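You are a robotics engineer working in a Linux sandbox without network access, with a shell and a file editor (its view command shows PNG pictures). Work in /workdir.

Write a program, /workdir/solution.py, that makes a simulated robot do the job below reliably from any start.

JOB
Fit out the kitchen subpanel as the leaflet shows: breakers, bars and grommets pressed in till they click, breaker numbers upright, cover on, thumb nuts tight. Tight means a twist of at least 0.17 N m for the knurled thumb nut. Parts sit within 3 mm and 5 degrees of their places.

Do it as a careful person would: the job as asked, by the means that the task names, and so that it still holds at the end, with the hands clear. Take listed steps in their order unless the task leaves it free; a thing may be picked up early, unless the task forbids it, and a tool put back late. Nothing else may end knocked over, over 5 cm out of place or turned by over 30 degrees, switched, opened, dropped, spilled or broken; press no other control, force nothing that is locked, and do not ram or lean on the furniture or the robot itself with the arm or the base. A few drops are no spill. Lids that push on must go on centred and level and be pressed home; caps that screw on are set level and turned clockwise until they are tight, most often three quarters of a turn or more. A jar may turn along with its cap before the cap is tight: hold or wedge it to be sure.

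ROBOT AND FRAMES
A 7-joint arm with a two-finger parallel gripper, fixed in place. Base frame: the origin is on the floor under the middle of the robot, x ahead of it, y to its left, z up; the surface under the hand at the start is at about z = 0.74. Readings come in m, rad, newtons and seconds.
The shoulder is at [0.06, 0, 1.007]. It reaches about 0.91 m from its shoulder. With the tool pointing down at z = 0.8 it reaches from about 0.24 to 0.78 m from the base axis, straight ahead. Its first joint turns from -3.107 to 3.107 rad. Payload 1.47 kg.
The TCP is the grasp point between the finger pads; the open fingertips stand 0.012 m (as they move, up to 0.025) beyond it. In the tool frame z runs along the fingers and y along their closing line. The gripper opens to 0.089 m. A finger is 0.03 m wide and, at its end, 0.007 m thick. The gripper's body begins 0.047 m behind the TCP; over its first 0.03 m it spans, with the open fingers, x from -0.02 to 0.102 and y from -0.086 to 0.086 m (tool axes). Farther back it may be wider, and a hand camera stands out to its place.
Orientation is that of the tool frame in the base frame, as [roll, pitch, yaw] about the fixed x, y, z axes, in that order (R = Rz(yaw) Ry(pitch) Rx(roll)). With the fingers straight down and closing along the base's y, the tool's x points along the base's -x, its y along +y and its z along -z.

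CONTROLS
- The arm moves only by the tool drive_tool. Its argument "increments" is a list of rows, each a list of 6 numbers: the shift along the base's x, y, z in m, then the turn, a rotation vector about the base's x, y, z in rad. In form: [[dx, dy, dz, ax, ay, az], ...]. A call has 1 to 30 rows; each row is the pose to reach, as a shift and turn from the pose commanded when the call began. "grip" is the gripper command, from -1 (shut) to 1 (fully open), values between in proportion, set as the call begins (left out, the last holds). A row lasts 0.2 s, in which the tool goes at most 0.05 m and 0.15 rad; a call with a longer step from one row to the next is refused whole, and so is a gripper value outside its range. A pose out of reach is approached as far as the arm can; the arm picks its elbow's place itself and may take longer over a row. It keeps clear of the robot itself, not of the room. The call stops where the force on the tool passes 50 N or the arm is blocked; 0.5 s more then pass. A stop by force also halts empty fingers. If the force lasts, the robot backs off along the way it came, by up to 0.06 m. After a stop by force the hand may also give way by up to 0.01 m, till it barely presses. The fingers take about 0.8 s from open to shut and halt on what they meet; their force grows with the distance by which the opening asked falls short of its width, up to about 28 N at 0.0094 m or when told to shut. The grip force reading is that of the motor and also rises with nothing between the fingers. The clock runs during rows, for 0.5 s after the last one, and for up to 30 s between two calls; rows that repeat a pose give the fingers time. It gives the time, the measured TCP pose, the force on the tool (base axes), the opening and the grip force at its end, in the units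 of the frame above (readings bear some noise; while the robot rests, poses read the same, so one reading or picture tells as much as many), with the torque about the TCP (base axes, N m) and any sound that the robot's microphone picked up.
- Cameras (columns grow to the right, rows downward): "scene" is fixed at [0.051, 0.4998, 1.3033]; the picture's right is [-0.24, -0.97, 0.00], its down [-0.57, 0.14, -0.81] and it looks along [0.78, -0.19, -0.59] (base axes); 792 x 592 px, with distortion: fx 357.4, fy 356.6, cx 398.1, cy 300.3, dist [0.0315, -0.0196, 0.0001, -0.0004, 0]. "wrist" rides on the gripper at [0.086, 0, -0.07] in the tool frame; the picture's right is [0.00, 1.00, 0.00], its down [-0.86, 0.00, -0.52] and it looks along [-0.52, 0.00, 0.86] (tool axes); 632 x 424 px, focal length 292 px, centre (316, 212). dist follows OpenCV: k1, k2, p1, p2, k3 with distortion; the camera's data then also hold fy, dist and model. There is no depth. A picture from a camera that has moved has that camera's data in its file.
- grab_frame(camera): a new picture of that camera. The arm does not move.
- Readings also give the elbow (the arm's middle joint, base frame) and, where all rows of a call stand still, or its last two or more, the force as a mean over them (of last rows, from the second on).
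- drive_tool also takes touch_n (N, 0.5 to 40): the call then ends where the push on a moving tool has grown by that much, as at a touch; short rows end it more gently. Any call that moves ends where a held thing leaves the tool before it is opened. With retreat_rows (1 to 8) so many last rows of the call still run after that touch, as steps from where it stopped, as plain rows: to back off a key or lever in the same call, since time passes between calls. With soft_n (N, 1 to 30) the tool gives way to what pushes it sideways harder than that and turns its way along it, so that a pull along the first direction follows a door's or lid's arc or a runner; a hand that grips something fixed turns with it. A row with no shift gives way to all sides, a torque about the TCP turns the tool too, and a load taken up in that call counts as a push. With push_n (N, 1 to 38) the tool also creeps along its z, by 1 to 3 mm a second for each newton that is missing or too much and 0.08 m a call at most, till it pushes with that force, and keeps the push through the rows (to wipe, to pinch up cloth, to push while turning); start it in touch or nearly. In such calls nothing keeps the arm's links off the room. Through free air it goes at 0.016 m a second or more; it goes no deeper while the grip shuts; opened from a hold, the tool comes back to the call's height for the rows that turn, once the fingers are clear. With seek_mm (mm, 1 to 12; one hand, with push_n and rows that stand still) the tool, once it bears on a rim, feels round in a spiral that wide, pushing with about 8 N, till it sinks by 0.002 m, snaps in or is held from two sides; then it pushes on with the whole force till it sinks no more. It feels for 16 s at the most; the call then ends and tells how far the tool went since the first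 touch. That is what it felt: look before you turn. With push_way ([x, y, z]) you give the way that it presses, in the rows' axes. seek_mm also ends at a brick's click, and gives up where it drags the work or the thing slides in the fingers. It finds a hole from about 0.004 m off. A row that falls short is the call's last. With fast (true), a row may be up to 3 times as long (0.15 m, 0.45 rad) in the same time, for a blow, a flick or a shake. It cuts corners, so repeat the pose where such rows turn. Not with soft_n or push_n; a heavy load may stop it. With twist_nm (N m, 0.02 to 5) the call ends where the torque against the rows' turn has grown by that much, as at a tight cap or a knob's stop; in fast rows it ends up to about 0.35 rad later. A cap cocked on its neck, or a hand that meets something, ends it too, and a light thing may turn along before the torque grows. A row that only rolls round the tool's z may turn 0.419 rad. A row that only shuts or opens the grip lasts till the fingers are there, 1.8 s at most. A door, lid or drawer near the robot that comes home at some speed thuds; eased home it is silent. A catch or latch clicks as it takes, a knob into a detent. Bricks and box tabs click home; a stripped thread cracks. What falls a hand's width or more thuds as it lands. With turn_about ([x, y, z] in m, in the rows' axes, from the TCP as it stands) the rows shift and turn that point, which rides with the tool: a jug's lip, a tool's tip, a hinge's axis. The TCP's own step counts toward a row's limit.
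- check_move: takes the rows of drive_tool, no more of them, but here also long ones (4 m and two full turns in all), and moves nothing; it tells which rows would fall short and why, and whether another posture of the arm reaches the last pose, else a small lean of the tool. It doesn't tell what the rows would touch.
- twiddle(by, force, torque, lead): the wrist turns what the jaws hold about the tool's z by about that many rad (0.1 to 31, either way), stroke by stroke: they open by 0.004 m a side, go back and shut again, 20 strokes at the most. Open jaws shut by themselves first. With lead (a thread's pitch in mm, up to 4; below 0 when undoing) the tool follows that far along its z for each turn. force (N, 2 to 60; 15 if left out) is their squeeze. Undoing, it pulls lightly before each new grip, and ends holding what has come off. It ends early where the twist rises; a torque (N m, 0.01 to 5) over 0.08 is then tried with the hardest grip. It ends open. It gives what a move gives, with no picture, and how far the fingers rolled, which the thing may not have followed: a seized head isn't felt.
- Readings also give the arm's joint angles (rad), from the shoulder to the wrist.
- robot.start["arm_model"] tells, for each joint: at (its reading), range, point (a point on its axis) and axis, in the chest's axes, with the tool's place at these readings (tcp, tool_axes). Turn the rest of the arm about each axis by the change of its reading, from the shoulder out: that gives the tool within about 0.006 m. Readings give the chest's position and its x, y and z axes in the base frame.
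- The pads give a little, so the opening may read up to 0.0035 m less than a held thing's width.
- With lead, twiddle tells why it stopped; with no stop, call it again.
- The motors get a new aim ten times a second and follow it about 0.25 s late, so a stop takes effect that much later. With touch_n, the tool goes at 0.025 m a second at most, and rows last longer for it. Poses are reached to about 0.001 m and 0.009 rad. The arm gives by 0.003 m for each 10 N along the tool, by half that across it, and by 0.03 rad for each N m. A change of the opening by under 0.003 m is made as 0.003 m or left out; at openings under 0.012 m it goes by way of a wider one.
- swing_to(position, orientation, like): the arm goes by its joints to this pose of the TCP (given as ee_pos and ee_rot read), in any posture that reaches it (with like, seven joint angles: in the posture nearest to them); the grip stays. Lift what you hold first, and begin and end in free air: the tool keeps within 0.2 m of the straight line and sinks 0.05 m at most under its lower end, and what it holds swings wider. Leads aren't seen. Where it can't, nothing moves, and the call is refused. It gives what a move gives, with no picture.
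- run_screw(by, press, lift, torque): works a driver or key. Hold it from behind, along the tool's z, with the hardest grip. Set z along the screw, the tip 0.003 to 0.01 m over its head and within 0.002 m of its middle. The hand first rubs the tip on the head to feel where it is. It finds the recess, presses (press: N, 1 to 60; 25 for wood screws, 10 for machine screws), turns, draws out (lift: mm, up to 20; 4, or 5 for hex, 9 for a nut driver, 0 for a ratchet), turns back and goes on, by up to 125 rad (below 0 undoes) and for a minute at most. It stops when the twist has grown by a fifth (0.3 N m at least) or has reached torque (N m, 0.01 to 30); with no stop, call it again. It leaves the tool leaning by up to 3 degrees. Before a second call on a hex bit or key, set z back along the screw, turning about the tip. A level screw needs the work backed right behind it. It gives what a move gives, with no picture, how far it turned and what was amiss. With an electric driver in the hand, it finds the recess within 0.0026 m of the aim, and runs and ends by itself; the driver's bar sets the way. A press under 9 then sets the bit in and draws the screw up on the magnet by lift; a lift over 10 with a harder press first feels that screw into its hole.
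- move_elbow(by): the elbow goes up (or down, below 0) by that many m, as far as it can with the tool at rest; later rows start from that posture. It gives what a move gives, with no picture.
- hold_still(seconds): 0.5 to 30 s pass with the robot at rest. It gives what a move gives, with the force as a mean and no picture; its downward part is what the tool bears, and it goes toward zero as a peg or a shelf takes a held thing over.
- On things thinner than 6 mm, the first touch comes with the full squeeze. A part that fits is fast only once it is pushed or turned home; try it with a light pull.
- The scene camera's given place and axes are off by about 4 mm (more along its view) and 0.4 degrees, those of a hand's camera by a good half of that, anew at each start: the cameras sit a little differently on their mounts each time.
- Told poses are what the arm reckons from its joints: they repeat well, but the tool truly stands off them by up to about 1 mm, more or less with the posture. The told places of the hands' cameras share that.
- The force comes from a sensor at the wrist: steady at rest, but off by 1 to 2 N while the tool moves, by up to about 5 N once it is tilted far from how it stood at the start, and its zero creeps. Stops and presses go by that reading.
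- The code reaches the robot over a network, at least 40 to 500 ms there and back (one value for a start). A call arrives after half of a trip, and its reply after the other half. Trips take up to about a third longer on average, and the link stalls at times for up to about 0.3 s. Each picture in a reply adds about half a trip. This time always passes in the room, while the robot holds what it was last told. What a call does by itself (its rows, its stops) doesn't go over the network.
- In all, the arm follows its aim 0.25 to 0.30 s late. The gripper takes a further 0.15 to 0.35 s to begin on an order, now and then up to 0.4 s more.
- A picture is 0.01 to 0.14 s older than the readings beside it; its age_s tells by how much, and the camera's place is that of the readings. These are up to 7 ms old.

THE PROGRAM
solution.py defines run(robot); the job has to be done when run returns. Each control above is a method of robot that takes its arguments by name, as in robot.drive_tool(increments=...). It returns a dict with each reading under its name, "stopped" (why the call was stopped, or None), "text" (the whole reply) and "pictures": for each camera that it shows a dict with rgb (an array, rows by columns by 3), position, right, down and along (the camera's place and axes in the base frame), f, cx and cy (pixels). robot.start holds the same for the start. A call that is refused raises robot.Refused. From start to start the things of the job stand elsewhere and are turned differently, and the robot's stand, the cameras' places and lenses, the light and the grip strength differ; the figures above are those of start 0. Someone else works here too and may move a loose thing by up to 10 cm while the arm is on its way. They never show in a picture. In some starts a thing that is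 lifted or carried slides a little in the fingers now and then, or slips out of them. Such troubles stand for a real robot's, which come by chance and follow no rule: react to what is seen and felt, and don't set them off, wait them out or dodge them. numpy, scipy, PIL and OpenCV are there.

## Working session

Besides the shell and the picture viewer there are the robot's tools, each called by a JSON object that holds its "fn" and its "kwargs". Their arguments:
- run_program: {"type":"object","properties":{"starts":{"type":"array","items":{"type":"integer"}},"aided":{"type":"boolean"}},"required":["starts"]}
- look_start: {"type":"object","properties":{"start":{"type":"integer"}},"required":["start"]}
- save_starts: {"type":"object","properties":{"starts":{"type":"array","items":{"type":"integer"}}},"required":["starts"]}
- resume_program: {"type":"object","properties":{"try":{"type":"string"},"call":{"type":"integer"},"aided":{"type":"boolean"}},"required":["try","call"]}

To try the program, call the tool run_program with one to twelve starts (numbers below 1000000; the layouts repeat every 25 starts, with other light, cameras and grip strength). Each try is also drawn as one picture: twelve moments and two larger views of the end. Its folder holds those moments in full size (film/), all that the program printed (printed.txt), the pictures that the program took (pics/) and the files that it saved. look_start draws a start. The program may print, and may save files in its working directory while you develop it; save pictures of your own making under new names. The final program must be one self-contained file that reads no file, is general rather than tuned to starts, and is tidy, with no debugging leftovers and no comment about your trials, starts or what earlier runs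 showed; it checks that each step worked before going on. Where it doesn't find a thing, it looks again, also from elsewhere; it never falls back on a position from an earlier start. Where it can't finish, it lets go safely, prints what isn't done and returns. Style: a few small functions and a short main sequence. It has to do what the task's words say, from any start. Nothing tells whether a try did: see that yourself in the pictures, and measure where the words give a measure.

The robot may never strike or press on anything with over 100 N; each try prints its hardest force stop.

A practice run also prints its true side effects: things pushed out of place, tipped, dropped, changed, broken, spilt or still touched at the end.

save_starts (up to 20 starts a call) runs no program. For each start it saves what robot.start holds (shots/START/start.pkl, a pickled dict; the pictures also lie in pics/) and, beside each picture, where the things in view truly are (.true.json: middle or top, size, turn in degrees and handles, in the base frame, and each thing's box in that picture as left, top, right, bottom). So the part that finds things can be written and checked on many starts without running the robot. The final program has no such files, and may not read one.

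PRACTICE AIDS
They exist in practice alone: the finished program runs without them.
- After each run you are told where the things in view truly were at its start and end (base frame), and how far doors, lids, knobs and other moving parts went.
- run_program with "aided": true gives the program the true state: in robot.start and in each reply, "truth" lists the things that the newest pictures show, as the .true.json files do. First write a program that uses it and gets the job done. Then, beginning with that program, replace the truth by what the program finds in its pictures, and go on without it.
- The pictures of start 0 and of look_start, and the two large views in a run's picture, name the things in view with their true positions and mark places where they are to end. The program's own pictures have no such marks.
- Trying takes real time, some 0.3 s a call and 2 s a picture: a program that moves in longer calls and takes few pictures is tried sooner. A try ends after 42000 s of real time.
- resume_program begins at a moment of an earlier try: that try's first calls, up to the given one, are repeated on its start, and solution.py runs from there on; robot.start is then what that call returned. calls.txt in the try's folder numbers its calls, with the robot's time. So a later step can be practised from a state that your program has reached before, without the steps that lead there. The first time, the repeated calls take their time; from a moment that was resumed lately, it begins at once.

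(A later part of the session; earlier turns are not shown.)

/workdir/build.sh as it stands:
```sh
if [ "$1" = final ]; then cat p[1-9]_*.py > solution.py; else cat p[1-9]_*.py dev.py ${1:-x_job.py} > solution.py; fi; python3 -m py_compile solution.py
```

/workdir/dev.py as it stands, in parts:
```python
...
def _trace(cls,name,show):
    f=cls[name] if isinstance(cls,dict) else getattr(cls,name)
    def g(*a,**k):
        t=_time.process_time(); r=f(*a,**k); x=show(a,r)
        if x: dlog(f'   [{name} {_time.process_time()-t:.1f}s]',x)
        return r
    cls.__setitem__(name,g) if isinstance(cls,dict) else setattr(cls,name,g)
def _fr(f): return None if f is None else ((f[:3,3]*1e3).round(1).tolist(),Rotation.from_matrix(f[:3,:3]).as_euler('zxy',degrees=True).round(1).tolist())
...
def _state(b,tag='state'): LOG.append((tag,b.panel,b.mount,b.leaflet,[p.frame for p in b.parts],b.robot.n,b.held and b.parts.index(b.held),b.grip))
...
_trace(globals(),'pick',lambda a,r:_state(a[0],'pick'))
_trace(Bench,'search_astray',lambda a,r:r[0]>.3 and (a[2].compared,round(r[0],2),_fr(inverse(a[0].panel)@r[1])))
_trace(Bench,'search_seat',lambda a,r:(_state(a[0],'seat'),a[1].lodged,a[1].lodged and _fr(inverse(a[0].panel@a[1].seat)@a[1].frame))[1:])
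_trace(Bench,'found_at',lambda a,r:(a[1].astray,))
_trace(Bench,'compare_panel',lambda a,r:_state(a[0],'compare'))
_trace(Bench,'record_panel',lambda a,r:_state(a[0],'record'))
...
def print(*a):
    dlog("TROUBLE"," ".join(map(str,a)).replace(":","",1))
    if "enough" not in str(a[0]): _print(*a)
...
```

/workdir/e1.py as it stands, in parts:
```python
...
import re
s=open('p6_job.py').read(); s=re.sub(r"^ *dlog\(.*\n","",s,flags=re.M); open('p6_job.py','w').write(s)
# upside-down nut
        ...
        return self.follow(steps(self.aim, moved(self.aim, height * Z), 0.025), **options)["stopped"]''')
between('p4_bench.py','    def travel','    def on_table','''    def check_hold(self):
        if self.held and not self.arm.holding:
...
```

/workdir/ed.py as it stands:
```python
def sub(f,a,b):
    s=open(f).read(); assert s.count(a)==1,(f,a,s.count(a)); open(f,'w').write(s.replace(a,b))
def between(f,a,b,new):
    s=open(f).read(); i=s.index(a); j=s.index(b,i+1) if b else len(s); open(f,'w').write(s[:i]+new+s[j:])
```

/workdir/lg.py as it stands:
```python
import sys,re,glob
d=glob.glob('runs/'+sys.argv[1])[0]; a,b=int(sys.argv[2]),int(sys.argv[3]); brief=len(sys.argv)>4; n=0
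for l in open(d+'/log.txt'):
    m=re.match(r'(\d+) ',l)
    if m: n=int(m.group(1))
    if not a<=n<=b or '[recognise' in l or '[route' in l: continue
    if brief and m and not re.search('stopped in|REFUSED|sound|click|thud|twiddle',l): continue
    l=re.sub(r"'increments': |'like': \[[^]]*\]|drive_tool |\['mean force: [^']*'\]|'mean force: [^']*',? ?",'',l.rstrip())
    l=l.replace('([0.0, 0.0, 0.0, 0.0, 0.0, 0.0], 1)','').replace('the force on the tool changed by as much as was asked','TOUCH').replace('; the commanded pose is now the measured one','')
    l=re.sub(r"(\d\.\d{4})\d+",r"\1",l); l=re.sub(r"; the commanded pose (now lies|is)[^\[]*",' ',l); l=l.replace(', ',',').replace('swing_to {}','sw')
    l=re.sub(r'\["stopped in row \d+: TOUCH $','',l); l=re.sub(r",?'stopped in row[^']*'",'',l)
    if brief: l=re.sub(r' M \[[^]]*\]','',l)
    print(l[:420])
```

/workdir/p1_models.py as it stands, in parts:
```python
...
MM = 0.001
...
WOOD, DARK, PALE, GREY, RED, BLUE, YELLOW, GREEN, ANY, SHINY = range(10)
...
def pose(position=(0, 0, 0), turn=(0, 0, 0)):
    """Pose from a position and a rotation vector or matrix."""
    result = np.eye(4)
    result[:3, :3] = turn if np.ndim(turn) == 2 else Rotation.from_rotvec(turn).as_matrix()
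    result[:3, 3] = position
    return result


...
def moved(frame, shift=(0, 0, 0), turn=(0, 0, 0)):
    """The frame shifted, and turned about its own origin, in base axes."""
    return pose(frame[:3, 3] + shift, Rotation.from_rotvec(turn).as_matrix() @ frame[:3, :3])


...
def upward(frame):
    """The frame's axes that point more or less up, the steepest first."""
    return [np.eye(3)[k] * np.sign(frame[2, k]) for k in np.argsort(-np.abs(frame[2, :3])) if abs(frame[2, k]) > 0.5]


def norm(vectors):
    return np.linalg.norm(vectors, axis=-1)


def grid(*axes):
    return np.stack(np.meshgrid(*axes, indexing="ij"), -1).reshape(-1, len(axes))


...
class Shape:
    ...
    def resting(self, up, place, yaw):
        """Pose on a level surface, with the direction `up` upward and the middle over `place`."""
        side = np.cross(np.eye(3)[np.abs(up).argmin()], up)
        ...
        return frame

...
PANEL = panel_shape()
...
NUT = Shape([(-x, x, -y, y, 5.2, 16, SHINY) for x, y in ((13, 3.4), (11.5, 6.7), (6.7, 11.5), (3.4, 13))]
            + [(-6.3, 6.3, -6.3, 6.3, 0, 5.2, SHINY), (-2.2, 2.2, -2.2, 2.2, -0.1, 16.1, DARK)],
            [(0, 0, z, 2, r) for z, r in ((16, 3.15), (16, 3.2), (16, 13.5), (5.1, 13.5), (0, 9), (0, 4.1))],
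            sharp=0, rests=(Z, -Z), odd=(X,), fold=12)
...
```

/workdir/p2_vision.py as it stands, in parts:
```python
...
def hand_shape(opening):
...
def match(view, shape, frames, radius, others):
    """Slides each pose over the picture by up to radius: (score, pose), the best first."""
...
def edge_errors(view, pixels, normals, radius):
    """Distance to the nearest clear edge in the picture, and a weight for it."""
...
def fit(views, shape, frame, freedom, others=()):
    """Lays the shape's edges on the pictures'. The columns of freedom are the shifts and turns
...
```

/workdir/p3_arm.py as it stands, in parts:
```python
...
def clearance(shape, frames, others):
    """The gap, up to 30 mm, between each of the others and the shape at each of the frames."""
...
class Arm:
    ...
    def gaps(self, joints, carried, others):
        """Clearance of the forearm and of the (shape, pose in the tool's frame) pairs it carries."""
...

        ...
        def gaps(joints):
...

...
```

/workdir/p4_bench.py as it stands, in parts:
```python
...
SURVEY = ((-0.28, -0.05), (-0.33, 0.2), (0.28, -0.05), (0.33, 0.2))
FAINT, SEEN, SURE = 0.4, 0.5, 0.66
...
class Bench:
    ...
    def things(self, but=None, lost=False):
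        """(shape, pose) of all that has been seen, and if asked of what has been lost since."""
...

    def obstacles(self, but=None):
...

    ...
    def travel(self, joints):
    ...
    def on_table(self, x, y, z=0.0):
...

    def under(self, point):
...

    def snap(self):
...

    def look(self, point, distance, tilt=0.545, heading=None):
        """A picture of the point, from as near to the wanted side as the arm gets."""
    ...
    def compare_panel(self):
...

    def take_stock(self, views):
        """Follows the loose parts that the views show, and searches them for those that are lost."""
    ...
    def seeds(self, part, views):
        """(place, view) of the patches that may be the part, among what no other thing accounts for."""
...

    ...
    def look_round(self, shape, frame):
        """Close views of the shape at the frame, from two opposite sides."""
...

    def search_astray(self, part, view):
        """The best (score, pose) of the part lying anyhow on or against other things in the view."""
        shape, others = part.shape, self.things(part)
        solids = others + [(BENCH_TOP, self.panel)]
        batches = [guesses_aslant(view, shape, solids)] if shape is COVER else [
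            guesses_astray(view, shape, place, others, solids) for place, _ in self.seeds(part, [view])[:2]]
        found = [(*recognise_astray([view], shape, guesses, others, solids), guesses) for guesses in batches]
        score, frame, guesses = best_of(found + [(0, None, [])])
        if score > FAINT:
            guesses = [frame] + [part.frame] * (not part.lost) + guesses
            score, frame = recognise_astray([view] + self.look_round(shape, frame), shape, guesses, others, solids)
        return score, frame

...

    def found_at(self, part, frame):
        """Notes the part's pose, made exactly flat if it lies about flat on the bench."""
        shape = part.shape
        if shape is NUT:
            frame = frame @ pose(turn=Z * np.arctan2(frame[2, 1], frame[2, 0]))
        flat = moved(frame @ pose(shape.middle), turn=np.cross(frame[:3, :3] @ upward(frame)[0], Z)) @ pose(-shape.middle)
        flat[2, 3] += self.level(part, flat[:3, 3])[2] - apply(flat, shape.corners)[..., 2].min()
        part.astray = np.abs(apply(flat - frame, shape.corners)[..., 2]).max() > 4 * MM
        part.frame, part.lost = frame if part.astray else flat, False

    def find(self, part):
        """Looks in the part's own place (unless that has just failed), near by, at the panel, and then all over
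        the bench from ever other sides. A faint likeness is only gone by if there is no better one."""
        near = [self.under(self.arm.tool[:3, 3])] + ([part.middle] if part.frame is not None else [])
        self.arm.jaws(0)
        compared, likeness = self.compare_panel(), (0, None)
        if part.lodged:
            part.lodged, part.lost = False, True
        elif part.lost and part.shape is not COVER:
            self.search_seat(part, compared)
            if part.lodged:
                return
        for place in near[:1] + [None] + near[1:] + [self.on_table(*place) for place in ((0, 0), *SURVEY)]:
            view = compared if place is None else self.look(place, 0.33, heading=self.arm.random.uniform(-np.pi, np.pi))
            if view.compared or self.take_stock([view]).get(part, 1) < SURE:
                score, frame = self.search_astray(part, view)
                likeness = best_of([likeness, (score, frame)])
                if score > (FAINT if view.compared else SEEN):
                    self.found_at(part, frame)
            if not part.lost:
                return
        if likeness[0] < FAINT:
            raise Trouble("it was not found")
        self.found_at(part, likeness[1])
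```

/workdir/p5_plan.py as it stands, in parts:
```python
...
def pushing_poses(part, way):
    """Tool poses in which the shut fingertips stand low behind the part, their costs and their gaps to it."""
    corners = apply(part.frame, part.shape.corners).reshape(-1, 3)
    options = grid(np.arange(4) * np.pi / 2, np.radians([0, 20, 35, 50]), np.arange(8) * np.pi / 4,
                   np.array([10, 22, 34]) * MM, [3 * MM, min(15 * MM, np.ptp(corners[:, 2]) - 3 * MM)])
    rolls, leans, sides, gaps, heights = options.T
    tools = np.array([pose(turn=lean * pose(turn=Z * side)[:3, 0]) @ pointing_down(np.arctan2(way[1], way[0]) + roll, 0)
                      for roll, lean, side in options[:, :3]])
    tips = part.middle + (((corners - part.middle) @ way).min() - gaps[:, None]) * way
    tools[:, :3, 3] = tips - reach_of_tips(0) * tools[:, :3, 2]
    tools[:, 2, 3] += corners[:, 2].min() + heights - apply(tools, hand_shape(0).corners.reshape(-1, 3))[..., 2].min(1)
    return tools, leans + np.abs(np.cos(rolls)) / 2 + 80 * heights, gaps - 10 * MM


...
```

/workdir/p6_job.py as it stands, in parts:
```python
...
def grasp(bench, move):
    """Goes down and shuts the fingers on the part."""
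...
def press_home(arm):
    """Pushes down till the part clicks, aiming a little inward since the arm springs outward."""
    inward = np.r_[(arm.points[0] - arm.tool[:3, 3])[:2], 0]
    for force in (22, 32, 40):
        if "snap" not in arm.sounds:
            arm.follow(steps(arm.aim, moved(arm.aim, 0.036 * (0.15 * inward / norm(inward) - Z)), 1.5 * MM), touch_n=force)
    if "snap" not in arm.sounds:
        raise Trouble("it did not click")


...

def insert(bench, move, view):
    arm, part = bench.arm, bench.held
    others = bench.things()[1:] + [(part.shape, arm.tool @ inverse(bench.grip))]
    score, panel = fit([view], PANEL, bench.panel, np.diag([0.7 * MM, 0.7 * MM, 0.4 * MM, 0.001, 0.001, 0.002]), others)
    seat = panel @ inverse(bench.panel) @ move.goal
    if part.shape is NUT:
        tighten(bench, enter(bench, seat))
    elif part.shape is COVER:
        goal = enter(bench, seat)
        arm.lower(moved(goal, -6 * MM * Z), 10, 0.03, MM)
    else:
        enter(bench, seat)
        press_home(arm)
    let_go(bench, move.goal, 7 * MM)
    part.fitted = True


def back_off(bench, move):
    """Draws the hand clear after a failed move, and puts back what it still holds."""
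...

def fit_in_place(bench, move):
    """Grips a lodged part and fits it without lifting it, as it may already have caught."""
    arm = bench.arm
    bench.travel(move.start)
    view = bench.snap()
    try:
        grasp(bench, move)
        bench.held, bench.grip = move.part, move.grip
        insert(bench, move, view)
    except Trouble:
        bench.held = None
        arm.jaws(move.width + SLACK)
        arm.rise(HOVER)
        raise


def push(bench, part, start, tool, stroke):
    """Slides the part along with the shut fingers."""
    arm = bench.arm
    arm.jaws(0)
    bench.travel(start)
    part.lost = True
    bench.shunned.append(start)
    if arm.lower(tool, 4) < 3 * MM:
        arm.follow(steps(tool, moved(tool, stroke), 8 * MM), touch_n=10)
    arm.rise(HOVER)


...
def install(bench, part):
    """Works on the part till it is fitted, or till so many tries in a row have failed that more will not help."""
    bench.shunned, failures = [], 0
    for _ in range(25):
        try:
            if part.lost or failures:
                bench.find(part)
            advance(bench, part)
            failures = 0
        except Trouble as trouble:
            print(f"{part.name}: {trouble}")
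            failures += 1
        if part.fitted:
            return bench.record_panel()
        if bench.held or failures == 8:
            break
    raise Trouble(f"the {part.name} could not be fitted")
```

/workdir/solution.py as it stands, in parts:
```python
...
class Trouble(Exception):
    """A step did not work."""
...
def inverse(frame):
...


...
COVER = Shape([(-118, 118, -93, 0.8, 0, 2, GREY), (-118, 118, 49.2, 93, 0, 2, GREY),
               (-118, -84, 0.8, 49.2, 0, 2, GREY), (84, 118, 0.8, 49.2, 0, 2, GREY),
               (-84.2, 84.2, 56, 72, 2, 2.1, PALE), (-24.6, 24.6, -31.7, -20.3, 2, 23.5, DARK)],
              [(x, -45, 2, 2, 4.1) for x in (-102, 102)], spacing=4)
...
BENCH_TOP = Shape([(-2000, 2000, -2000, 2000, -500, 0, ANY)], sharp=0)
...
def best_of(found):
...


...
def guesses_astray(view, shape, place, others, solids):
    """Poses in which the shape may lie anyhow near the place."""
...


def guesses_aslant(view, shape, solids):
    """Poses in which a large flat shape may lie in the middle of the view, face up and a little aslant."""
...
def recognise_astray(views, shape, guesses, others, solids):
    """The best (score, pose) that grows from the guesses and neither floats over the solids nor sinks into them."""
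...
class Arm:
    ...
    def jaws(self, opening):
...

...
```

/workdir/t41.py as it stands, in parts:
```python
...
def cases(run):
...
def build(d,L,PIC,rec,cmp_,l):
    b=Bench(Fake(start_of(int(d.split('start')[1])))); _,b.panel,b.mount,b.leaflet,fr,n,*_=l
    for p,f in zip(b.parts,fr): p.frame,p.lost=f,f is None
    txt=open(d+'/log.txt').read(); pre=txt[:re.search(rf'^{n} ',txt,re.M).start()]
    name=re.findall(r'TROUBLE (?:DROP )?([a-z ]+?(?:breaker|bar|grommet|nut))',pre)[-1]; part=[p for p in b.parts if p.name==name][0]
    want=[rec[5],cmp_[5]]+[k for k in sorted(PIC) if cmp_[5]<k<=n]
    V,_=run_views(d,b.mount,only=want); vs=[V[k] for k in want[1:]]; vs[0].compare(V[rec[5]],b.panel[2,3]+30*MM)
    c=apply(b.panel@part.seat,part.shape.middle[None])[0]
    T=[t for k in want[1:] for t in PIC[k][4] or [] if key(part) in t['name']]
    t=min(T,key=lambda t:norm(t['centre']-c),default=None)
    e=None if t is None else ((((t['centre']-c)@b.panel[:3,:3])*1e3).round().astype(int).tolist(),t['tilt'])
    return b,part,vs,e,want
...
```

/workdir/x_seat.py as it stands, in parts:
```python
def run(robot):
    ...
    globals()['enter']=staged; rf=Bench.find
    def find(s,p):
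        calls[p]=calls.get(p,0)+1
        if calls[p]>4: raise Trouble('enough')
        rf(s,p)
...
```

```bash
cd /workdir && export OMP_NUM_THREADS=1 OPENBLAS_NUM_THREADS=1 && python3 - <<'E'
from ed import *
sub('t41.py','''name=re.findall(r'TROUBLE (?:DROP )?([a-z ]+?(?:breaker|bar|grommet|nut))',pre)[-1]; part=[p for p in b.parts if p.name==name][0]''','''part=b.parts[sum(1 for q in L[:next(i for i,q in enumerate(L) if q is l)] if q[0]=='record')-1+pre.count('could not be fitted')]''')
E
(python3 t41.py '021_*' 0 > /tmp/a0 & python3 t41.py '021_*' 1 > /tmp/a1; wait); cat /tmp/a0 /tmp/a1 | sort | cut -d' ' -f2- | grep -v "^17[23]" | sed 's/cmp0//;s/edge//;s/tot//;s/, /,/g'
```

```text
174 292 green b ([-1,0,1],0)  -0.10  0.58 [-0.11  0.35  0.27]  0.38 [-0.   0.   1.9]
174 317 green b ([-1,0,1],0)  -0.20  0.58 [-0.16  0.4   0.3 ]  0.38 [0.1 0.3 1.7]
174 341 green b ([-1,0,1],0)  -0.12  0.57 [-0.13  0.41  0.29]  0.38 [0.1 0.3 2.2]
174 366 green b ([-1,0,1],0)  -0.08  0.61 [-0.11  0.29  0.26]  0.38 [0.4 0.1 2.2]
175 302 white b ([-1,1,1],0)  0.20  0.65 [0.23 0.18 0.09]  0.41 [0.1 0.3 1.8]
179 249 white b ([0,0,1],0)  0.15  0.67 [0.16 0.31 0.11]  0.43 [ 0.2 -0.1  1.7]
181 283 green b ([0,1,0],0)  -0.09  0.61 [-0.1   0.28  0.34]  0.39 [-0.4  0.2  0.8]
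181 305 green b ([0,1,0],0)  -0.01  0.61 [0.01 0.42 0.21]  0.41 [-0.3  0.1  1.9]
174 102 left re ([-1,0,1],0)  0.39  0.62 [0.4 0.3 0.4]  0.49 [ 0.1 -0.   0.6]
174 153 blue br ([-1,0,1],0)  0.39  0.60 [0.42 0.37 0.45]  0.51 [-0.   0.3  1.1]
174 49 left re ([-172,2,-22],0)  -0.21  0.25 [-0.22 -0.26 -0.13]  0.02 [-0.3  0.9 -0.7]
174 65 left re ([-172,2,-22],0)  -0.22  0.22 [-0.23 -0.18 -0.04]  0.03 [-1.3  1.  -1.3]
175 108 blue br ([-282,-97,-41],90)  -0.32  0.36 [-0.23 -0.25 -0.01]  0.10 [-0.4 -1.  -2.8]
175 190 right r ([-1,1,0],0)  0.38  0.62 [0.37 0.41 0.4 ]  0.51 [ 0.  -0.  -0.7]
175 239 yellow  ([-1,1,0],0)  0.43  0.59 [0.44 0.38 0.33]  0.49 [-0.5 -0.2 -0.5]
179 166 right r ([0,0,1],0)  0.41  0.70 [0.43 0.48 0.36]  0.56 [-0.2 -0.4 -0.2]
179 38 grey br ([0,0,1],0)  0.74  0.69 [0.74 0.59 0.57]  0.66 [ 0.1  0.1 -0.7]
181 37 grey br ([0,1,0],0)  0.78  0.62 [0.77 0.57 0.58]  0.63 [-0.2 -0.1 -0.3]
181 99 left re ([0,1,0],0)  0.47  0.62 [0.45 0.33 0.46]  0.52 [ 0.2 -0.6 -0.6]
174 404 left gr ([-244,140,-34],0)  0.13  0.21 [0.13 0.32 0.04]  0.19 [-0.1  0.7  2.3]
174 428 left gr ([69,-55,-40],90)  0.12  0.18 [0.17 0.12 0.14]  0.16 [0.9 0.1 0.2]
174 466 left gr ([-244,0,-34],0)  0.13  0.21 [0.1  0.17 0.02]  0.15 [-0.8  0.6 -1.1]
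174 539 right g ([-1,-1,17],43)  0.46  0.25 [0.44 0.46 0.47]  0.35 [ 0.  -0.4 -1.9]
174 575 right g ([-111,0,0],0)  0.17  0.22 [0.19 0.45 0.12]  0.23 [ 0.5 -0.9  2.2]
175 414 left gr ([-2,2,18],36)  0.44  0.32 [0.46 0.48 0.46]  0.39 [-0.2 -0.1 -0.1]
175 443 left gr ([-245,-2,-34],0)  0.16  0.29 [0.14 0.26 0.06]  0.22 [-0.6  0.5 -1.7]
175 523 right g ([0,1,18],51)  0.31  0.36 [0.32 0.46 0.44]  0.38 [-0.1 -0.3  1. ]
175 542 right g ([0,1,18],51)  0.34  0.32 [0.32 0.49 0.42]  0.37 [ 0.3 -0.2 -0.5]
175 571 right g ([-111,2,0],0)  0.07  0.26 [0.1  0.18 0.25]  0.22 [ 0.2 -1.1 -1.6]
179 364 left gr ([0,-1,1],0)  0.58  0.62 [0.6  0.5  0.57]  0.59 [0.1 0.2 0.1]
179 426 right g ([-18,-5,24],90)  0.17  0.30 [0.19 0.18 0.3 ]  0.26 [-0.3  0.8  0.1]
179 451 right g ([-110,0,0],0)  -0.01  0.28 [0.03 0.02 0.13]  0.17 [ 0.6  0.3 -1.8]
181 366 left gr ([-21,-3,24],90)  0.24  0.25 [0.2  0.34 0.07]  0.23 [-1.3 -0.8  0.4]
181 391 left gr ([-165,58,-33],90)  0.19  0.22 [0.22 0.18 0.09]  0.19 [0.3 0.8 1. ]
181 461 right g ([2,-2,20],50)  0.27  0.27 [0.23 0.41 0.38]  0.31 [-1.4 -0.5 -0.5]
181 494 right g ([-110,1,0],0)  0.11  0.25 [0.11 0.32 0.12]  0.22 [ 0.6 -0.5  1.6]
174 629 left nu ([-1,0,7],0)  0.10  0.63 [0.12 0.59 0.58]  0.53 [0.1 0.  0.5]
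174 673 right n ([-205,0,1],0)  0.31  0.14 [0.33 0.49 0.58]  0.30 [-0.1  0.2 -2.4]
174 696 right n ([-1,0,7],0)  0.31  0.68 [0.32 0.56 0.6 ]  0.58 [0.1 0.3 1. ]
175 650 left nu ([10,-10,5],90)  0.09  0.20 [0.07 0.57 0.55]  0.30 [-1.1  0.5  0.4]
175 688 left nu ([-144,-35,-60],90)  0.22  0.12 [0.21 0.56 0.52]  0.28 [ 0.7  0.7 -0.4]
175 730 left nu ([-139,-45,-64],0)  0.23  0.15 [0.22 0.57 0.58]  0.30 [-0.9  0.5  0.1]
175 790 right n ([-1,1,6],0)  0.36  0.72 [0.32 0.58 0.58]  0.61 [ 0.3  0.1 -1. ]
179 526 left nu ([0,0,7],0)  0.08  0.75 [0.09 0.57 0.6 ]  0.59 [0.3 0.  0.2]
179 565 right n ([0,0,7],0)  0.28  0.74 [0.27 0.58 0.58]  0.61 [ 0.5  0.  -0.1]
181 590 left nu ([0,1,7],0)  0.07  0.71 [0.09 0.59 0.58]  0.56 [0.3 0.6 0.2]
181 645 right n ([0,0,6],0)  0.38  0.74 [0.37 0.57 0.57]  0.62 [-0.1  0.2  0.1]
```

```bash
cd /workdir && export OMP_NUM_THREADS=1 OPENBLAS_NUM_THREADS=1 && cat > t42.py <<'E'
from t41 import *
fre=np.diag([.7*MM,.7*MM,1.5*MM,.01,.01,.01])
for i,(d,L,PIC,rec,cmp_,l,_) in enumerate(cases(sys.argv[1])):
    if i%2!=int(sys.argv[2]): continue
    b,part,vs,e,want=build(d,L,PIC,rec,cmp_,l); k=b.parts.index(part)
    ok=e is not None and norm(e[0])<9 and e[1]==0 and not (part.shape is NUT and e[0][2]<3)
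    for p in [part]+([b.parts[5],b.parts[6]] if k<5 else [b.parts[6]] if k==5 else []):
        seat=b.panel@p.seat@pose((7 if p.shape is NUT else 1)*MM*Z)
        print(p.name.split()[-1],ok and p is part,'%.2f'%fit(vs[1:],p.shape,seat,fre,b.things(p))[0])
E
(python3 t42.py '021_*' 0 > /tmp/a0 & python3 t42.py '021_*' 1 > /tmp/a1; wait); cat /tmp/a0 /tmp/a1 | sort | awk '{k=$1" "$2; a[k]=a[k]" "$3} END{for(k in a) print k,a[k]}' | sort
python3 lt.py 021_start172 grommet 383 470 | cut -c1-500;  python3 lt.py 021_start175 grommet 518 570 | cut -c1-500
```

```text
bar False  0.21 0.21 0.21 0.22 0.24 0.24 0.25 0.27 0.28 0.28 0.28 0.29 0.29 0.29 0.30 0.30 0.30 0.31 0.31 0.32 0.32 0.33 0.33 0.33 0.33 0.34 0.34 0.34 0.35 0.35 0.36 0.36 0.37 0.38 0.38 0.38
bar True  0.56 0.56 0.57 0.58 0.61 0.61 0.61 0.64 0.66 0.75
breaker False  0.22 0.26 0.27 0.27 0.28 0.35
breaker True  0.54 0.60 0.60 0.61 0.64 0.64 0.70 0.70 0.71 0.71 0.73
grommet False  0.19 0.19 0.19 0.21 0.21 0.22 0.22 0.23 0.23 0.23 0.24 0.24 0.26 0.27 0.28 0.28 0.29 0.30 0.33 0.36 0.37 0.37 0.39
grommet True  0.61 0.70
nut False  0.12 0.14 0.16 0.17 0.18 0.23
nut True  0.59 0.66 0.67 0.67 0.68 0.70 0.70 0.71 0.74 0.80
TROUBLE left grommet it slipped out of the fingers
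 #387 T[-55, -89, 65]t43 T[308, 128, 8]t90 #389 #391 search_seat True,0.7,-0.3,3.5,0.1,0.0,0.0 
MOVE in place left grommet #393 left -0.5 left 5.3 TROUBLE left grommet it did not click
 #404 T[-56, -88, 65]t41 #406 #408 #412 T[-55, -89, 65]t47 search_astray False,float640.43,-54.6,-79.2,32.0,178.3,-38.9,23.6 #414 #416 search_astray True,float640.59,-44.9,-88.9,54.9,1.9,-1.4,-45.1 found_at True, #421 sight -45.3,-88.5,55.3,2.1,0.3,-46.4 
MOVE left grommet 16 2.5 False tilt -29 astray left -0.7 w0.0171 #427 T[-240, 30, 96]t91 gauge -0.4 -0.4 -0.1 -0.1 6.6 -1.8 left 8.8 #434 T[-240, 30, 15]t90 #436 #438 search_seat False,False #441 search -225.7,26.7,14.8,0.1,-14.7,-90.1 #444 sight -225.6,25.8,14.7,0.1,-15.7,-90.1 
MOVE left grommet 16 1.4 False tilt -35 left 0.3 w0.0168 #452 T[-240, -90, 95]t0 gauge 1.2 0.4 0.2 0. -0.1 1.5 left 9.3 #460 T[-240, -90, 14]t0 sight -239.4,-88.9,0.0,75.2,-0.1,-0.0 
MOVE left grommet 16 0.4 True tilt 0 left -0.4 w0.0168 #466 T[-56, -88, 128]t0 gauge 0.4 0.3 0.6 -1.1 -7.1 0.6 left 26.0 left 25.7
DROP right grommet 38 ''
 TROUBLE right grommet it slipped out of the fingers
 #523 T[-56, -87, 48]t0 T[55, -88, 66]t51 #525 #527 search_seat False,False #529 #531 #533 search_astray True,float640.43,-71.7,-51.9,69.4,7.1,-2.8,111.3 found_at True, #536 sight -72.0,-52.8,69.1,6.8,-4.5,110.0 
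MOVE right grommet 16 2.2 False tilt -5 astray left 2.3 w0.0 TROUBLE right grommet the grip missed
 #542 #544 #546 search_seat False,False #548 #550 #552 search_astray False,float640.54,65.0,-88.8,78.3,-2.4,-1.1,-138.0 found_at True, #557 sight 66.0,-88.6,77.2,-3.8,-2.0,-138.5 
MOVE right grommet 16 2.6 False tilt -41 astray left 0.2 w0.0167 #565 T[-220, -89, 91]t92 gauge 1.2 0.3 0.2 -0.4 6.4 4.3 left 13.6
```

```bash
cd /workdir && export OMP_NUM_THREADS=1 OPENBLAS_NUM_THREADS=1 && python3 - <<'E'
from ed import *
between('p4_bench.py','    def search_astray','    def found_at','''    def search_astray(self, part, view, least):
        """Looks in the view for the part, lying anyhow on or against other things, and makes sure from two sides."""
        shape, others = part.shape, self.things(part)
        solids = others + [(BENCH_TOP, self.panel)]
        batches = [guesses_aslant(view, shape, solids)] if shape is COVER else [
            guesses_astray(view, shape, place, others, solids) for place, _ in self.seeds(part, [view])[:2]]
        found = [(*recognise_astray([view], shape, guesses, others, solids), guesses) for guesses in batches]
        score, frame, guesses = best_of(found + [(0, None, [])])
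        if score > FAINT:
            guesses = [frame] + [part.frame] * (not part.lost) + guesses
            score, frame = recognise_astray([view] + self.look_round(shape, frame), shape, guesses, others, solids)
        if score > least:
            self.found_at(part, frame)

    def search_seat(self, part):
        """Whether the lost part has fallen into its own place. A nut rests where the thread begins."""
        seat = self.panel @ part.seat @ pose((7 if part.shape is NUT else 1) * MM * Z)
        freedom = np.diag([0.7 * MM, 0.7 * MM, 1.5 * MM, 0.01, 0.01, 0.01])
        edges, frame = fit(self.look_round(part.shape, seat), part.shape, seat, freedom, self.things(part))
        if edges > 0.47:
            part.frame, part.lost, part.astray = frame, False, False
        return not part.lost

''')
between('p4_bench.py','    def find(self, part)',None,'''    def find(self, part, least):
        """Looks in the part's own place (unless it has just been tried there), near by, at the panel, and then
        all over the bench, from ever other sides. A part that lies astray must score at least so much."""
        near = [self.under(self.arm.tool[:3, 3])] + ([part.middle] if part.frame is not None else [])
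        self.arm.jaws(0)
        part.lodged = part.lost and not part.lodged and part.shape is not COVER and self.search_seat(part)
        if part.lodged:
            return
        for place in near[:1] + [None] + near[1:] + [self.on_table(*place) for place in ((0, 0), *SURVEY)]:
            if place is None:
                self.search_astray(part, self.compare_panel(), FAINT)
            else:
                view = self.look(place, 0.33, heading=self.arm.random.uniform(-np.pi, np.pi))
                if self.take_stock([view]).get(part, 1) < SURE:
                    self.search_astray(part, view, least)
            if not part.lost:
                return
        raise Trouble("it was not found")
''')
between('p6_job.py','def fit_in_place','def push(','''def fit_in_place(bench, move):
    """Grips a lodged part and fits it without lifting it, as it may already have caught."""
    try:
        bench.travel(move.start)
        view = bench.snap()
        grasp(bench, move)
        bench.held, bench.grip = move.part, move.grip
        insert(bench, move, view)
    except Trouble:
        bench.held, move.part.lost = None, True
        back_off(bench, move)
        raise


''')
sub('p6_job.py','bench.find(part)','bench.find(part, SEEN if failures < 2 else FAINT)')
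between('dev.py',"_trace(Bench,'search_astray'","_trace(Bench,'compare_panel'","""_trace(Bench,'search_astray',lambda a,r:not a[1].lost and (a[1].name,a[2].compared,a[1].astray,_fr(inverse(a[0].panel)@a[1].frame)))
_trace(globals(),'recognise_astray',lambda a,r:len(a[0])>1 and f'{r[0]:.2f}')
_trace(Bench,'search_seat',lambda a,r:(_state(a[0],'seat'),r,r and _fr(inverse(a[0].panel@a[1].seat)@a[1].frame))[1:])
""")
E
sed -i 's/def find(s,p):/def find(s,p,least):/; s/rf(s,p)/rf(s,p,least)/' x_seat.py
sh build.sh final; python3 -m pyflakes solution.py 2>/dev/null; awk 'length>125' solution.py; python3 lt.py 020_start174 yellow 253 262 | head -3; python3 lg.py 021_start175 95 108 | cut -c1-220;  python3 lt.py 021_start175 blue 60 150 | cut -c1-400
```

```text
            gaps[free] = np.minimum(gaps[free], clearance(hand_shape(opening), pose(height * way) @ tools[free], others).min(0))
    strokes = np.array([length * (bench.panel @ pose(turn=Z * angle))[:3, 0] for length, angle in grid([0.03, 0.06, 0.11, 0.18], np.arange(12) * np.pi / 6)])
    slid = np.array([[moved(part.frame, share * stroke + MM * Z) for stroke in strokes] for share in np.linspace(0.15, 1, 7)])
DROP yellow breaker 44 ''
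 TROUBLE DROP yellow breaker 44
 TROUBLE yellow breaker it slipped out of the fingers
95 {,'grip': -1.0} t 238.5 [0.5632,0.1687,0.9063] F [0.4,0.4,-0.3] M [-0.08,0.06,0.0] w 0.0 22.2
96 sw t 241.9 [0.4316,0.1239,0.9862] F [0.1,0.2,0.0] M [-0.03,0.01,-0.01] w 0.0 22.1 0.01
97 pic
98 sw t 245.3 [0.521,0.2866,0.977] F [0.3,0.4,-0.5] M [-0.06,0.05,0.01] w 0.0 21.9 0.01
99 sw t 247.8 [0.4473,0.4612,0.8504] F [0.1,0.1,0.4] M [-0.02,-0.01,0.03] w 0.0 22.3 0.02
100 {,'grip': 1.0} t 250.0 [0.4476,0.4608,0.8505] F [0.1,0.1,0.3] M [-0.01,-0.01,0.02] w 0.0887 0.1
101 pic
   [sight 0.6s] ('blue breaker',([-287.9,-152.8,13.2],[0.5,-72.3,-90.3]))
MOVE blue breaker 45 1.6 False tilt -27
102 {([0.3,0.5,-79.7,0.1,0.1,-0.8],4),'touch_n': 6,'grip': 0.3} t 255.6 [0.4476,0.4611,0.7905] F [-0.3,-0.3,0.9] M [-0.09,0.0,0.02] w 0.0581 0.6  stopped in row 3: TOUCH 
   left 19.8
103 {,'grip': 0.6} t 257.1 [0.4477,0.4612,0.7905] F [0.0,0.3,-0.1] M [-0.06,0.01,0.04] w 0.0707 0.0
104 {([0.0,0.0,80.0,0.0,0.0,0.0],4)} t 259.0 [0.4474,0.4607,0.8695] F [-0.1,0.2,-0.3] M [-0.04,-0.01,0.03] w 0.0707 0.1
TROUBLE blue breaker something is in the way of the fingers
105 {,'grip': -1.0} t 261.2 [0.4477,0.461,0.8704] F [-0.1,0.2,0.2] M [-0.03,-0.02,0.03] w 0.0 16.4
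106 sw t 263.5 [0.5226,0.2885,0.9882] F [0.0,0.3,-0.1] M [-0.06,0.0,0.01] w 0.0 16.4 0.0
107 sw t 265.8 [0.432,0.1234,0.986] F [0.2,0.5,-0.5] M [-0.05,-0.02,-0.02] w 0.0 16.2 0.01
108 pic
#61 T[-298, -122, 13]t90 gauge 0.6 -0.2 0.9 -0.5 -3.1 -1.  left 10.9 #69 sight -422.9,-61.7,12.2,0.3,60.1,-89.6 
MOVE left red breaker 45 1.7 False tilt -27 left 0.2 w0.0449 #77 gauge 0.1 -0.2 -0.5 -1.3 -4.4 2.6 left 9.9 #83 sight -439.7,-90.5,0.2,30.0,-0.2,0.1 
MOVE left red breaker 45 0.4 True tilt 0 left 0.1 w0.0449 #90 gauge -0.5 -0.3 0.  1.9 -5.2 -0.2 left 2.3 seated 0.6 0.8 -0.8 1.5 -2.1 -0.4 #97 #101 sight -287.9,-152.8,13.2,0.5,-72.3,-90.3 
MOVE blue breaker 45 1.6 False tilt -27 left 19.8 TROUBLE blue breaker something is in the way of the fingers
 #108 T[-268, -72, 12]t90 #110 #112 search_seat False,False #114 #116 #118 search_astray True,float640.72,-257.5,-102.2,12.8,1.3,-72.6,-91.4 found_at False, #123 sight -257.9,-102.2,12.8,0.5,-72.5,-90.3 
MOVE blue breaker 75 2.6 False tilt -35 left 0.2 w0.0748 REFUSED #133 T[-300, -90, 111]t0 gauge 1.6 -0.2 -0.2 -0.4 16.8 -0.4 left 11.2 #141 T[-301, -90, 31]t0 sight -299.8,-90.7,0.0,-150.2,-0.2,0.2 
MOVE blue breaker 45 0.4 True tilt 0 left -0.4 w0.0449 #149 T[14, 25, 133]t1 gauge -0.7 -0.2 -0.1  0.4 -25.8  1.7 left 2.6
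```

```bash
cd /workdir && export OMP_NUM_THREADS=1 OPENBLAS_NUM_THREADS=1 && awk 'length>120{print FILENAME":"FNR": "$0}' p[1-9]_*.py; python3 - <<'E'
import ast,re,collections
s=open('solution.py').read(); t=ast.parse(s)
names=[n.name for n in ast.walk(t) if isinstance(n,(ast.FunctionDef,ast.ClassDef))]+[x.id for n in t.body if isinstance(n,ast.Assign) for tg in n.targets for x in ast.walk(tg) if isinstance(x,ast.Name)]
print('unused',[n for n in names if len(re.findall(r'\b'+n+r'\b',s))<2])
print('longest',sorted(((n.end_lineno-n.lineno+1,n.name) for n in ast.walk(t) if isinstance(n,ast.FunctionDef)),reverse=True)[:6])
for f in ast.walk(t):
    if isinstance(f,ast.FunctionDef):
        st={x.id for x in ast.walk(f) if isinstance(x,ast.Name) and isinstance(x.ctx,ast.Store)}|{a.arg for a in f.args.args}; ld={x.id for x in ast.walk(f) if isinstance(x,ast.Name) and isinstance(x.ctx,ast.Load)}
        if st-ld-{'_','self'}: print(f.name,st-ld-{'_'})
E
```

```text
p1_models.py:224:                 for name, colour, half, x in (("grey", GREY, 26, -56), ("left red", RED, 12, -14), ("blue", BLUE, 12, 14),
p2_vision.py:247:             errors, weights = np.hstack([edge_errors(view, *marks, 2.5 if stage < 3 else 1.5) for view, _, marks in seen])
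p2_vision.py:366:         found += match(view, shape, [shape.resting(Z, place, yaw) for yaw in np.radians(np.arange(0, 360, 6))], 0.15, ())
p4_bench.py:106:         frames = [self.panel @ pose(0.19 * Y, Z * yaw) @ pose(turn=-0.37 * X) for yaw in np.radians(np.arange(-16, 17, 2))]
p4_bench.py:207:         flat = moved(frame @ pose(shape.middle), turn=np.cross(frame[:3, :3] @ upward(frame)[0], Z)) @ pose(-shape.middle)
p5_plan.py:96:             gaps[free] = np.minimum(gaps[free], clearance(hand_shape(opening), pose(height * way) @ tools[free], others).min(0))
p5_plan.py:122:     moves, others = [], bench.obstacles(part) + [(BENCH_TOP, moved(bench.panel, (0.5 * MM - margin) * Z))] * int(part.astray)
p5_plan.py:195:     """The part's next move, with as much room round the fingers as can be had. One that lies astray is first laid flat."""
p5_plan.py:237:     strokes = np.array([length * (bench.panel @ pose(turn=Z * angle))[:3, 0] for length, angle in grid([0.03, 0.06, 0.11, 0.18], np.arange(12) * np.pi / 6)])
p5_plan.py:238:     slid = np.array([[moved(part.frame, share * stroke + MM * Z) for stroke in strokes] for share in np.linspace(0.15, 1, 7)])
p6_job.py:129:             arm.follow(steps(arm.aim, moved(arm.aim, 0.036 * (0.15 * inward / norm(inward) - Z)), 1.5 * MM), touch_n=force)
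unused ['run', '__post_init__']
longest [(24, '__init__'), (23, 'calibrate'), (22, 'fit'), (20, 'rate'), (20, 'grips_for'), (19, 'solve')]
pushing_poses {'sides'}
insert {'score'}
```

```bash
cd /workdir && export OMP_NUM_THREADS=1 OPENBLAS_NUM_THREADS=1 && python3 - <<'E'
from ed import *
sub('p1_models.py','''                for name, colour, half, x in (("grey", GREY, 26, -56), ("left red", RED, 12, -14), ("blue", BLUE, 12, 14),
                                              ("right red", RED, 12, 42), ("yellow", YELLOW, 12, 70))]''','''                for name, colour, half, x in (("grey", GREY, 26, -56), ("left red", RED, 12, -14),
                                              ("blue", BLUE, 12, 14), ("right red", RED, 12, 42),
                                              ("yellow", YELLOW, 12, 70))]''')
sub('p2_vision.py','''            errors, weights = np.hstack([edge_errors(view, *marks, 2.5 if stage < 3 else 1.5) for view, _, marks in seen])''','''            radius = 2.5 if stage < 3 else 1.5
            errors, weights = np.hstack([edge_errors(view, *marks, radius) for view, _, marks in seen])''')
sub('p2_vision.py','''        found += match(view, shape, [shape.resting(Z, place, yaw) for yaw in np.radians(np.arange(0, 360, 6))], 0.15, ())''','''        frames = [shape.resting(Z, place, yaw) for yaw in np.radians(np.arange(0, 360, 6))]
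        found += match(view, shape, frames, 0.15, ())''')
sub('p4_bench.py','''        frames = [self.panel @ pose(0.19 * Y, Z * yaw) @ pose(turn=-0.37 * X) for yaw in np.radians(np.arange(-16, 17, 2))]''','''        frames = [self.panel @ pose(0.19 * Y, Z * yaw) @ pose(turn=-0.37 * X)
                  for yaw in np.radians(np.arange(-16, 17, 2))]''')
sub('p4_bench.py','''        flat = moved(frame @ pose(shape.middle), turn=np.cross(frame[:3, :3] @ upward(frame)[0], Z)) @ pose(-shape.middle)''','''        levelling = np.cross(frame[:3, :3] @ upward(frame)[0], Z)
        flat = moved(frame @ pose(shape.middle), turn=levelling) @ pose(-shape.middle)''')
sub('p5_plan.py','''            gaps[free] = np.minimum(gaps[free], clearance(hand_shape(opening), pose(height * way) @ tools[free], others).min(0))''','''            here = clearance(hand_shape(opening), pose(height * way) @ tools[free], others)
            gaps[free] = np.minimum(gaps[free], here.min(0))''')
sub('p5_plan.py','''    moves, others = [], bench.obstacles(part) + [(BENCH_TOP, moved(bench.panel, (0.5 * MM - margin) * Z))] * int(part.astray)''','''    moves, others = [], bench.obstacles(part)
    if part.astray:
        others.append((BENCH_TOP, moved(bench.panel, (0.5 * MM - margin) * Z)))''')
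sub('p5_plan.py','''"""The part's next move, with as much room round the fingers as can be had. One that lies astray is first laid flat."""''','''"""The part's next move, with as much room round the fingers as can be had. One astray is first laid flat."""''')
sub('p5_plan.py','''    strokes = np.array([length * (bench.panel @ pose(turn=Z * angle))[:3, 0] for length, angle in grid([0.03, 0.06, 0.11, 0.18], np.arange(12) * np.pi / 6)])
    slid = np.array([[moved(part.frame, share * stroke + MM * Z) for stroke in strokes] for share in np.linspace(0.15, 1, 7)])''','''    strokes = np.array([length * (bench.panel @ pose(turn=Z * angle))[:3, 0]
                        for length, angle in grid([0.03, 0.06, 0.11, 0.18], np.arange(12) * np.pi / 6)])
    slid = np.array([[moved(part.frame, share * stroke + MM * Z) for stroke in strokes]
                     for share in np.linspace(0.15, 1, 7)])''')
sub('p5_plan.py','rolls, leans, sides, gaps, heights','rolls, leans, _, gaps, heights')
sub('p6_job.py','''    inward = np.r_[(arm.points[0] - arm.tool[:3, 3])[:2], 0]
''','''    inward = np.r_[(arm.points[0] - arm.tool[:3, 3])[:2], 0]
    stroke = 0.036 * (0.15 * inward / norm(inward) - Z)
''')
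sub('p6_job.py','moved(arm.aim, 0.036 * (0.15 * inward / norm(inward) - Z))','moved(arm.aim, stroke)')
sub('p6_job.py','''    score, panel = fit([view], PANEL, bench.panel, np.diag([0.7 * MM, 0.7 * MM, 0.4 * MM, 0.001, 0.001, 0.002]), others)''','''    _, panel = fit([view], PANEL, bench.panel, np.diag([0.7 * MM, 0.7 * MM, 0.4 * MM, 0.001, 0.001, 0.002]), others)''')
sub('p6_job.py','''def insert(bench, move, view):
''','''def insert(bench, move, view):
    """Fits the held part, going by where the view shows the panel, and lets go of it."""
''')
E
sh build.sh final; cat t29.py | head -30; (timeout 500 python3 t29.py 0 > /tmp/a0 2>&1 & timeout 500 python3 t29.py 1 > /tmp/a1 2>&1; wait); cat /tmp/a0 /tmp/a1 | cut -c1-200
```

```text
# all parts of all layouts in order
from rp import *
from collections import Counter
C=Counter()
for s in range(int(sys.argv[1]),25,2):
    panel,leaf,fr=S[s]; b=Bench(Fake(start_of(s))); b.panel,b.leaflet=panel,leaf; o=[]
    for q,f in zip(b.parts,fr): q.frame,q.lost=f,f is None
    for p in b.parts:
        b.shunned=[]
        o.append('-' if p.lost else chain(b,p)); p.frame,p.fitted,p.lost=panel@p.seat,True,False; C[o[-1]]+=1
    print(s,*o,flush=True)
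print(C)
0 sF stF tF tF tF stF stF stF stF F F sF
2 sF tF stF F stF F stF tF stF F sF F
4 F stF tF tF F stF stF stF stF F F F
6 F stF tF tF tF stF F stF tF F ! sF
8 F stF stF tF stF stF tF tF - F sF sF
10 sF stF tF stF stF stF stF tF tF F sF sF
12 F stF stF F tF stF tF stF stF F F sF
14 F stF tF tF stF tF tF tF tF F sF F
16 F stF tF tF F tF tF stF stF F F F
18 sF stF stF tF stF stF stF tF stF F F sF
20 F tF tF stF tF tF tF tF stF F sF F
22 F tF stF stF F stF - stF stF F sF sF
24 F PtF tF F tF tF tF tF stF F F sF
Counter({'stF': 50, 'tF': 43, 'F': 41, 'sF': 18, '-': 2, '!': 1, 'PtF': 1})
1 F stF stF sF tF stF stF stF stF F F F
3 F tF tF F tF stF tF tF tF F F F
5 F tF stF tF tF stF stF stF stF F F sF
7 sF tF stF stF tF stF stF stF stF F F F
9 sF stF stF stF tF stF tF stF stF F F F
11 F stF tF tF stF tF stF tF stF F F sF
13 sF stF tF tF stF stF tF tF tF F F sF
15 F stF tF stF stF tF stF stF tF F F F
17 F tF stF F tF tF stF tF tF F F sF
19 F stF tF tF tF tF stF tF tF F F sF
21 F F tF tF tF stF stF tF stF F sF F
23 sF tF stF F F tF stF stF tF F F F
Counter({'stF': 46, 'tF': 44, 'F': 43, 'sF': 11})
```

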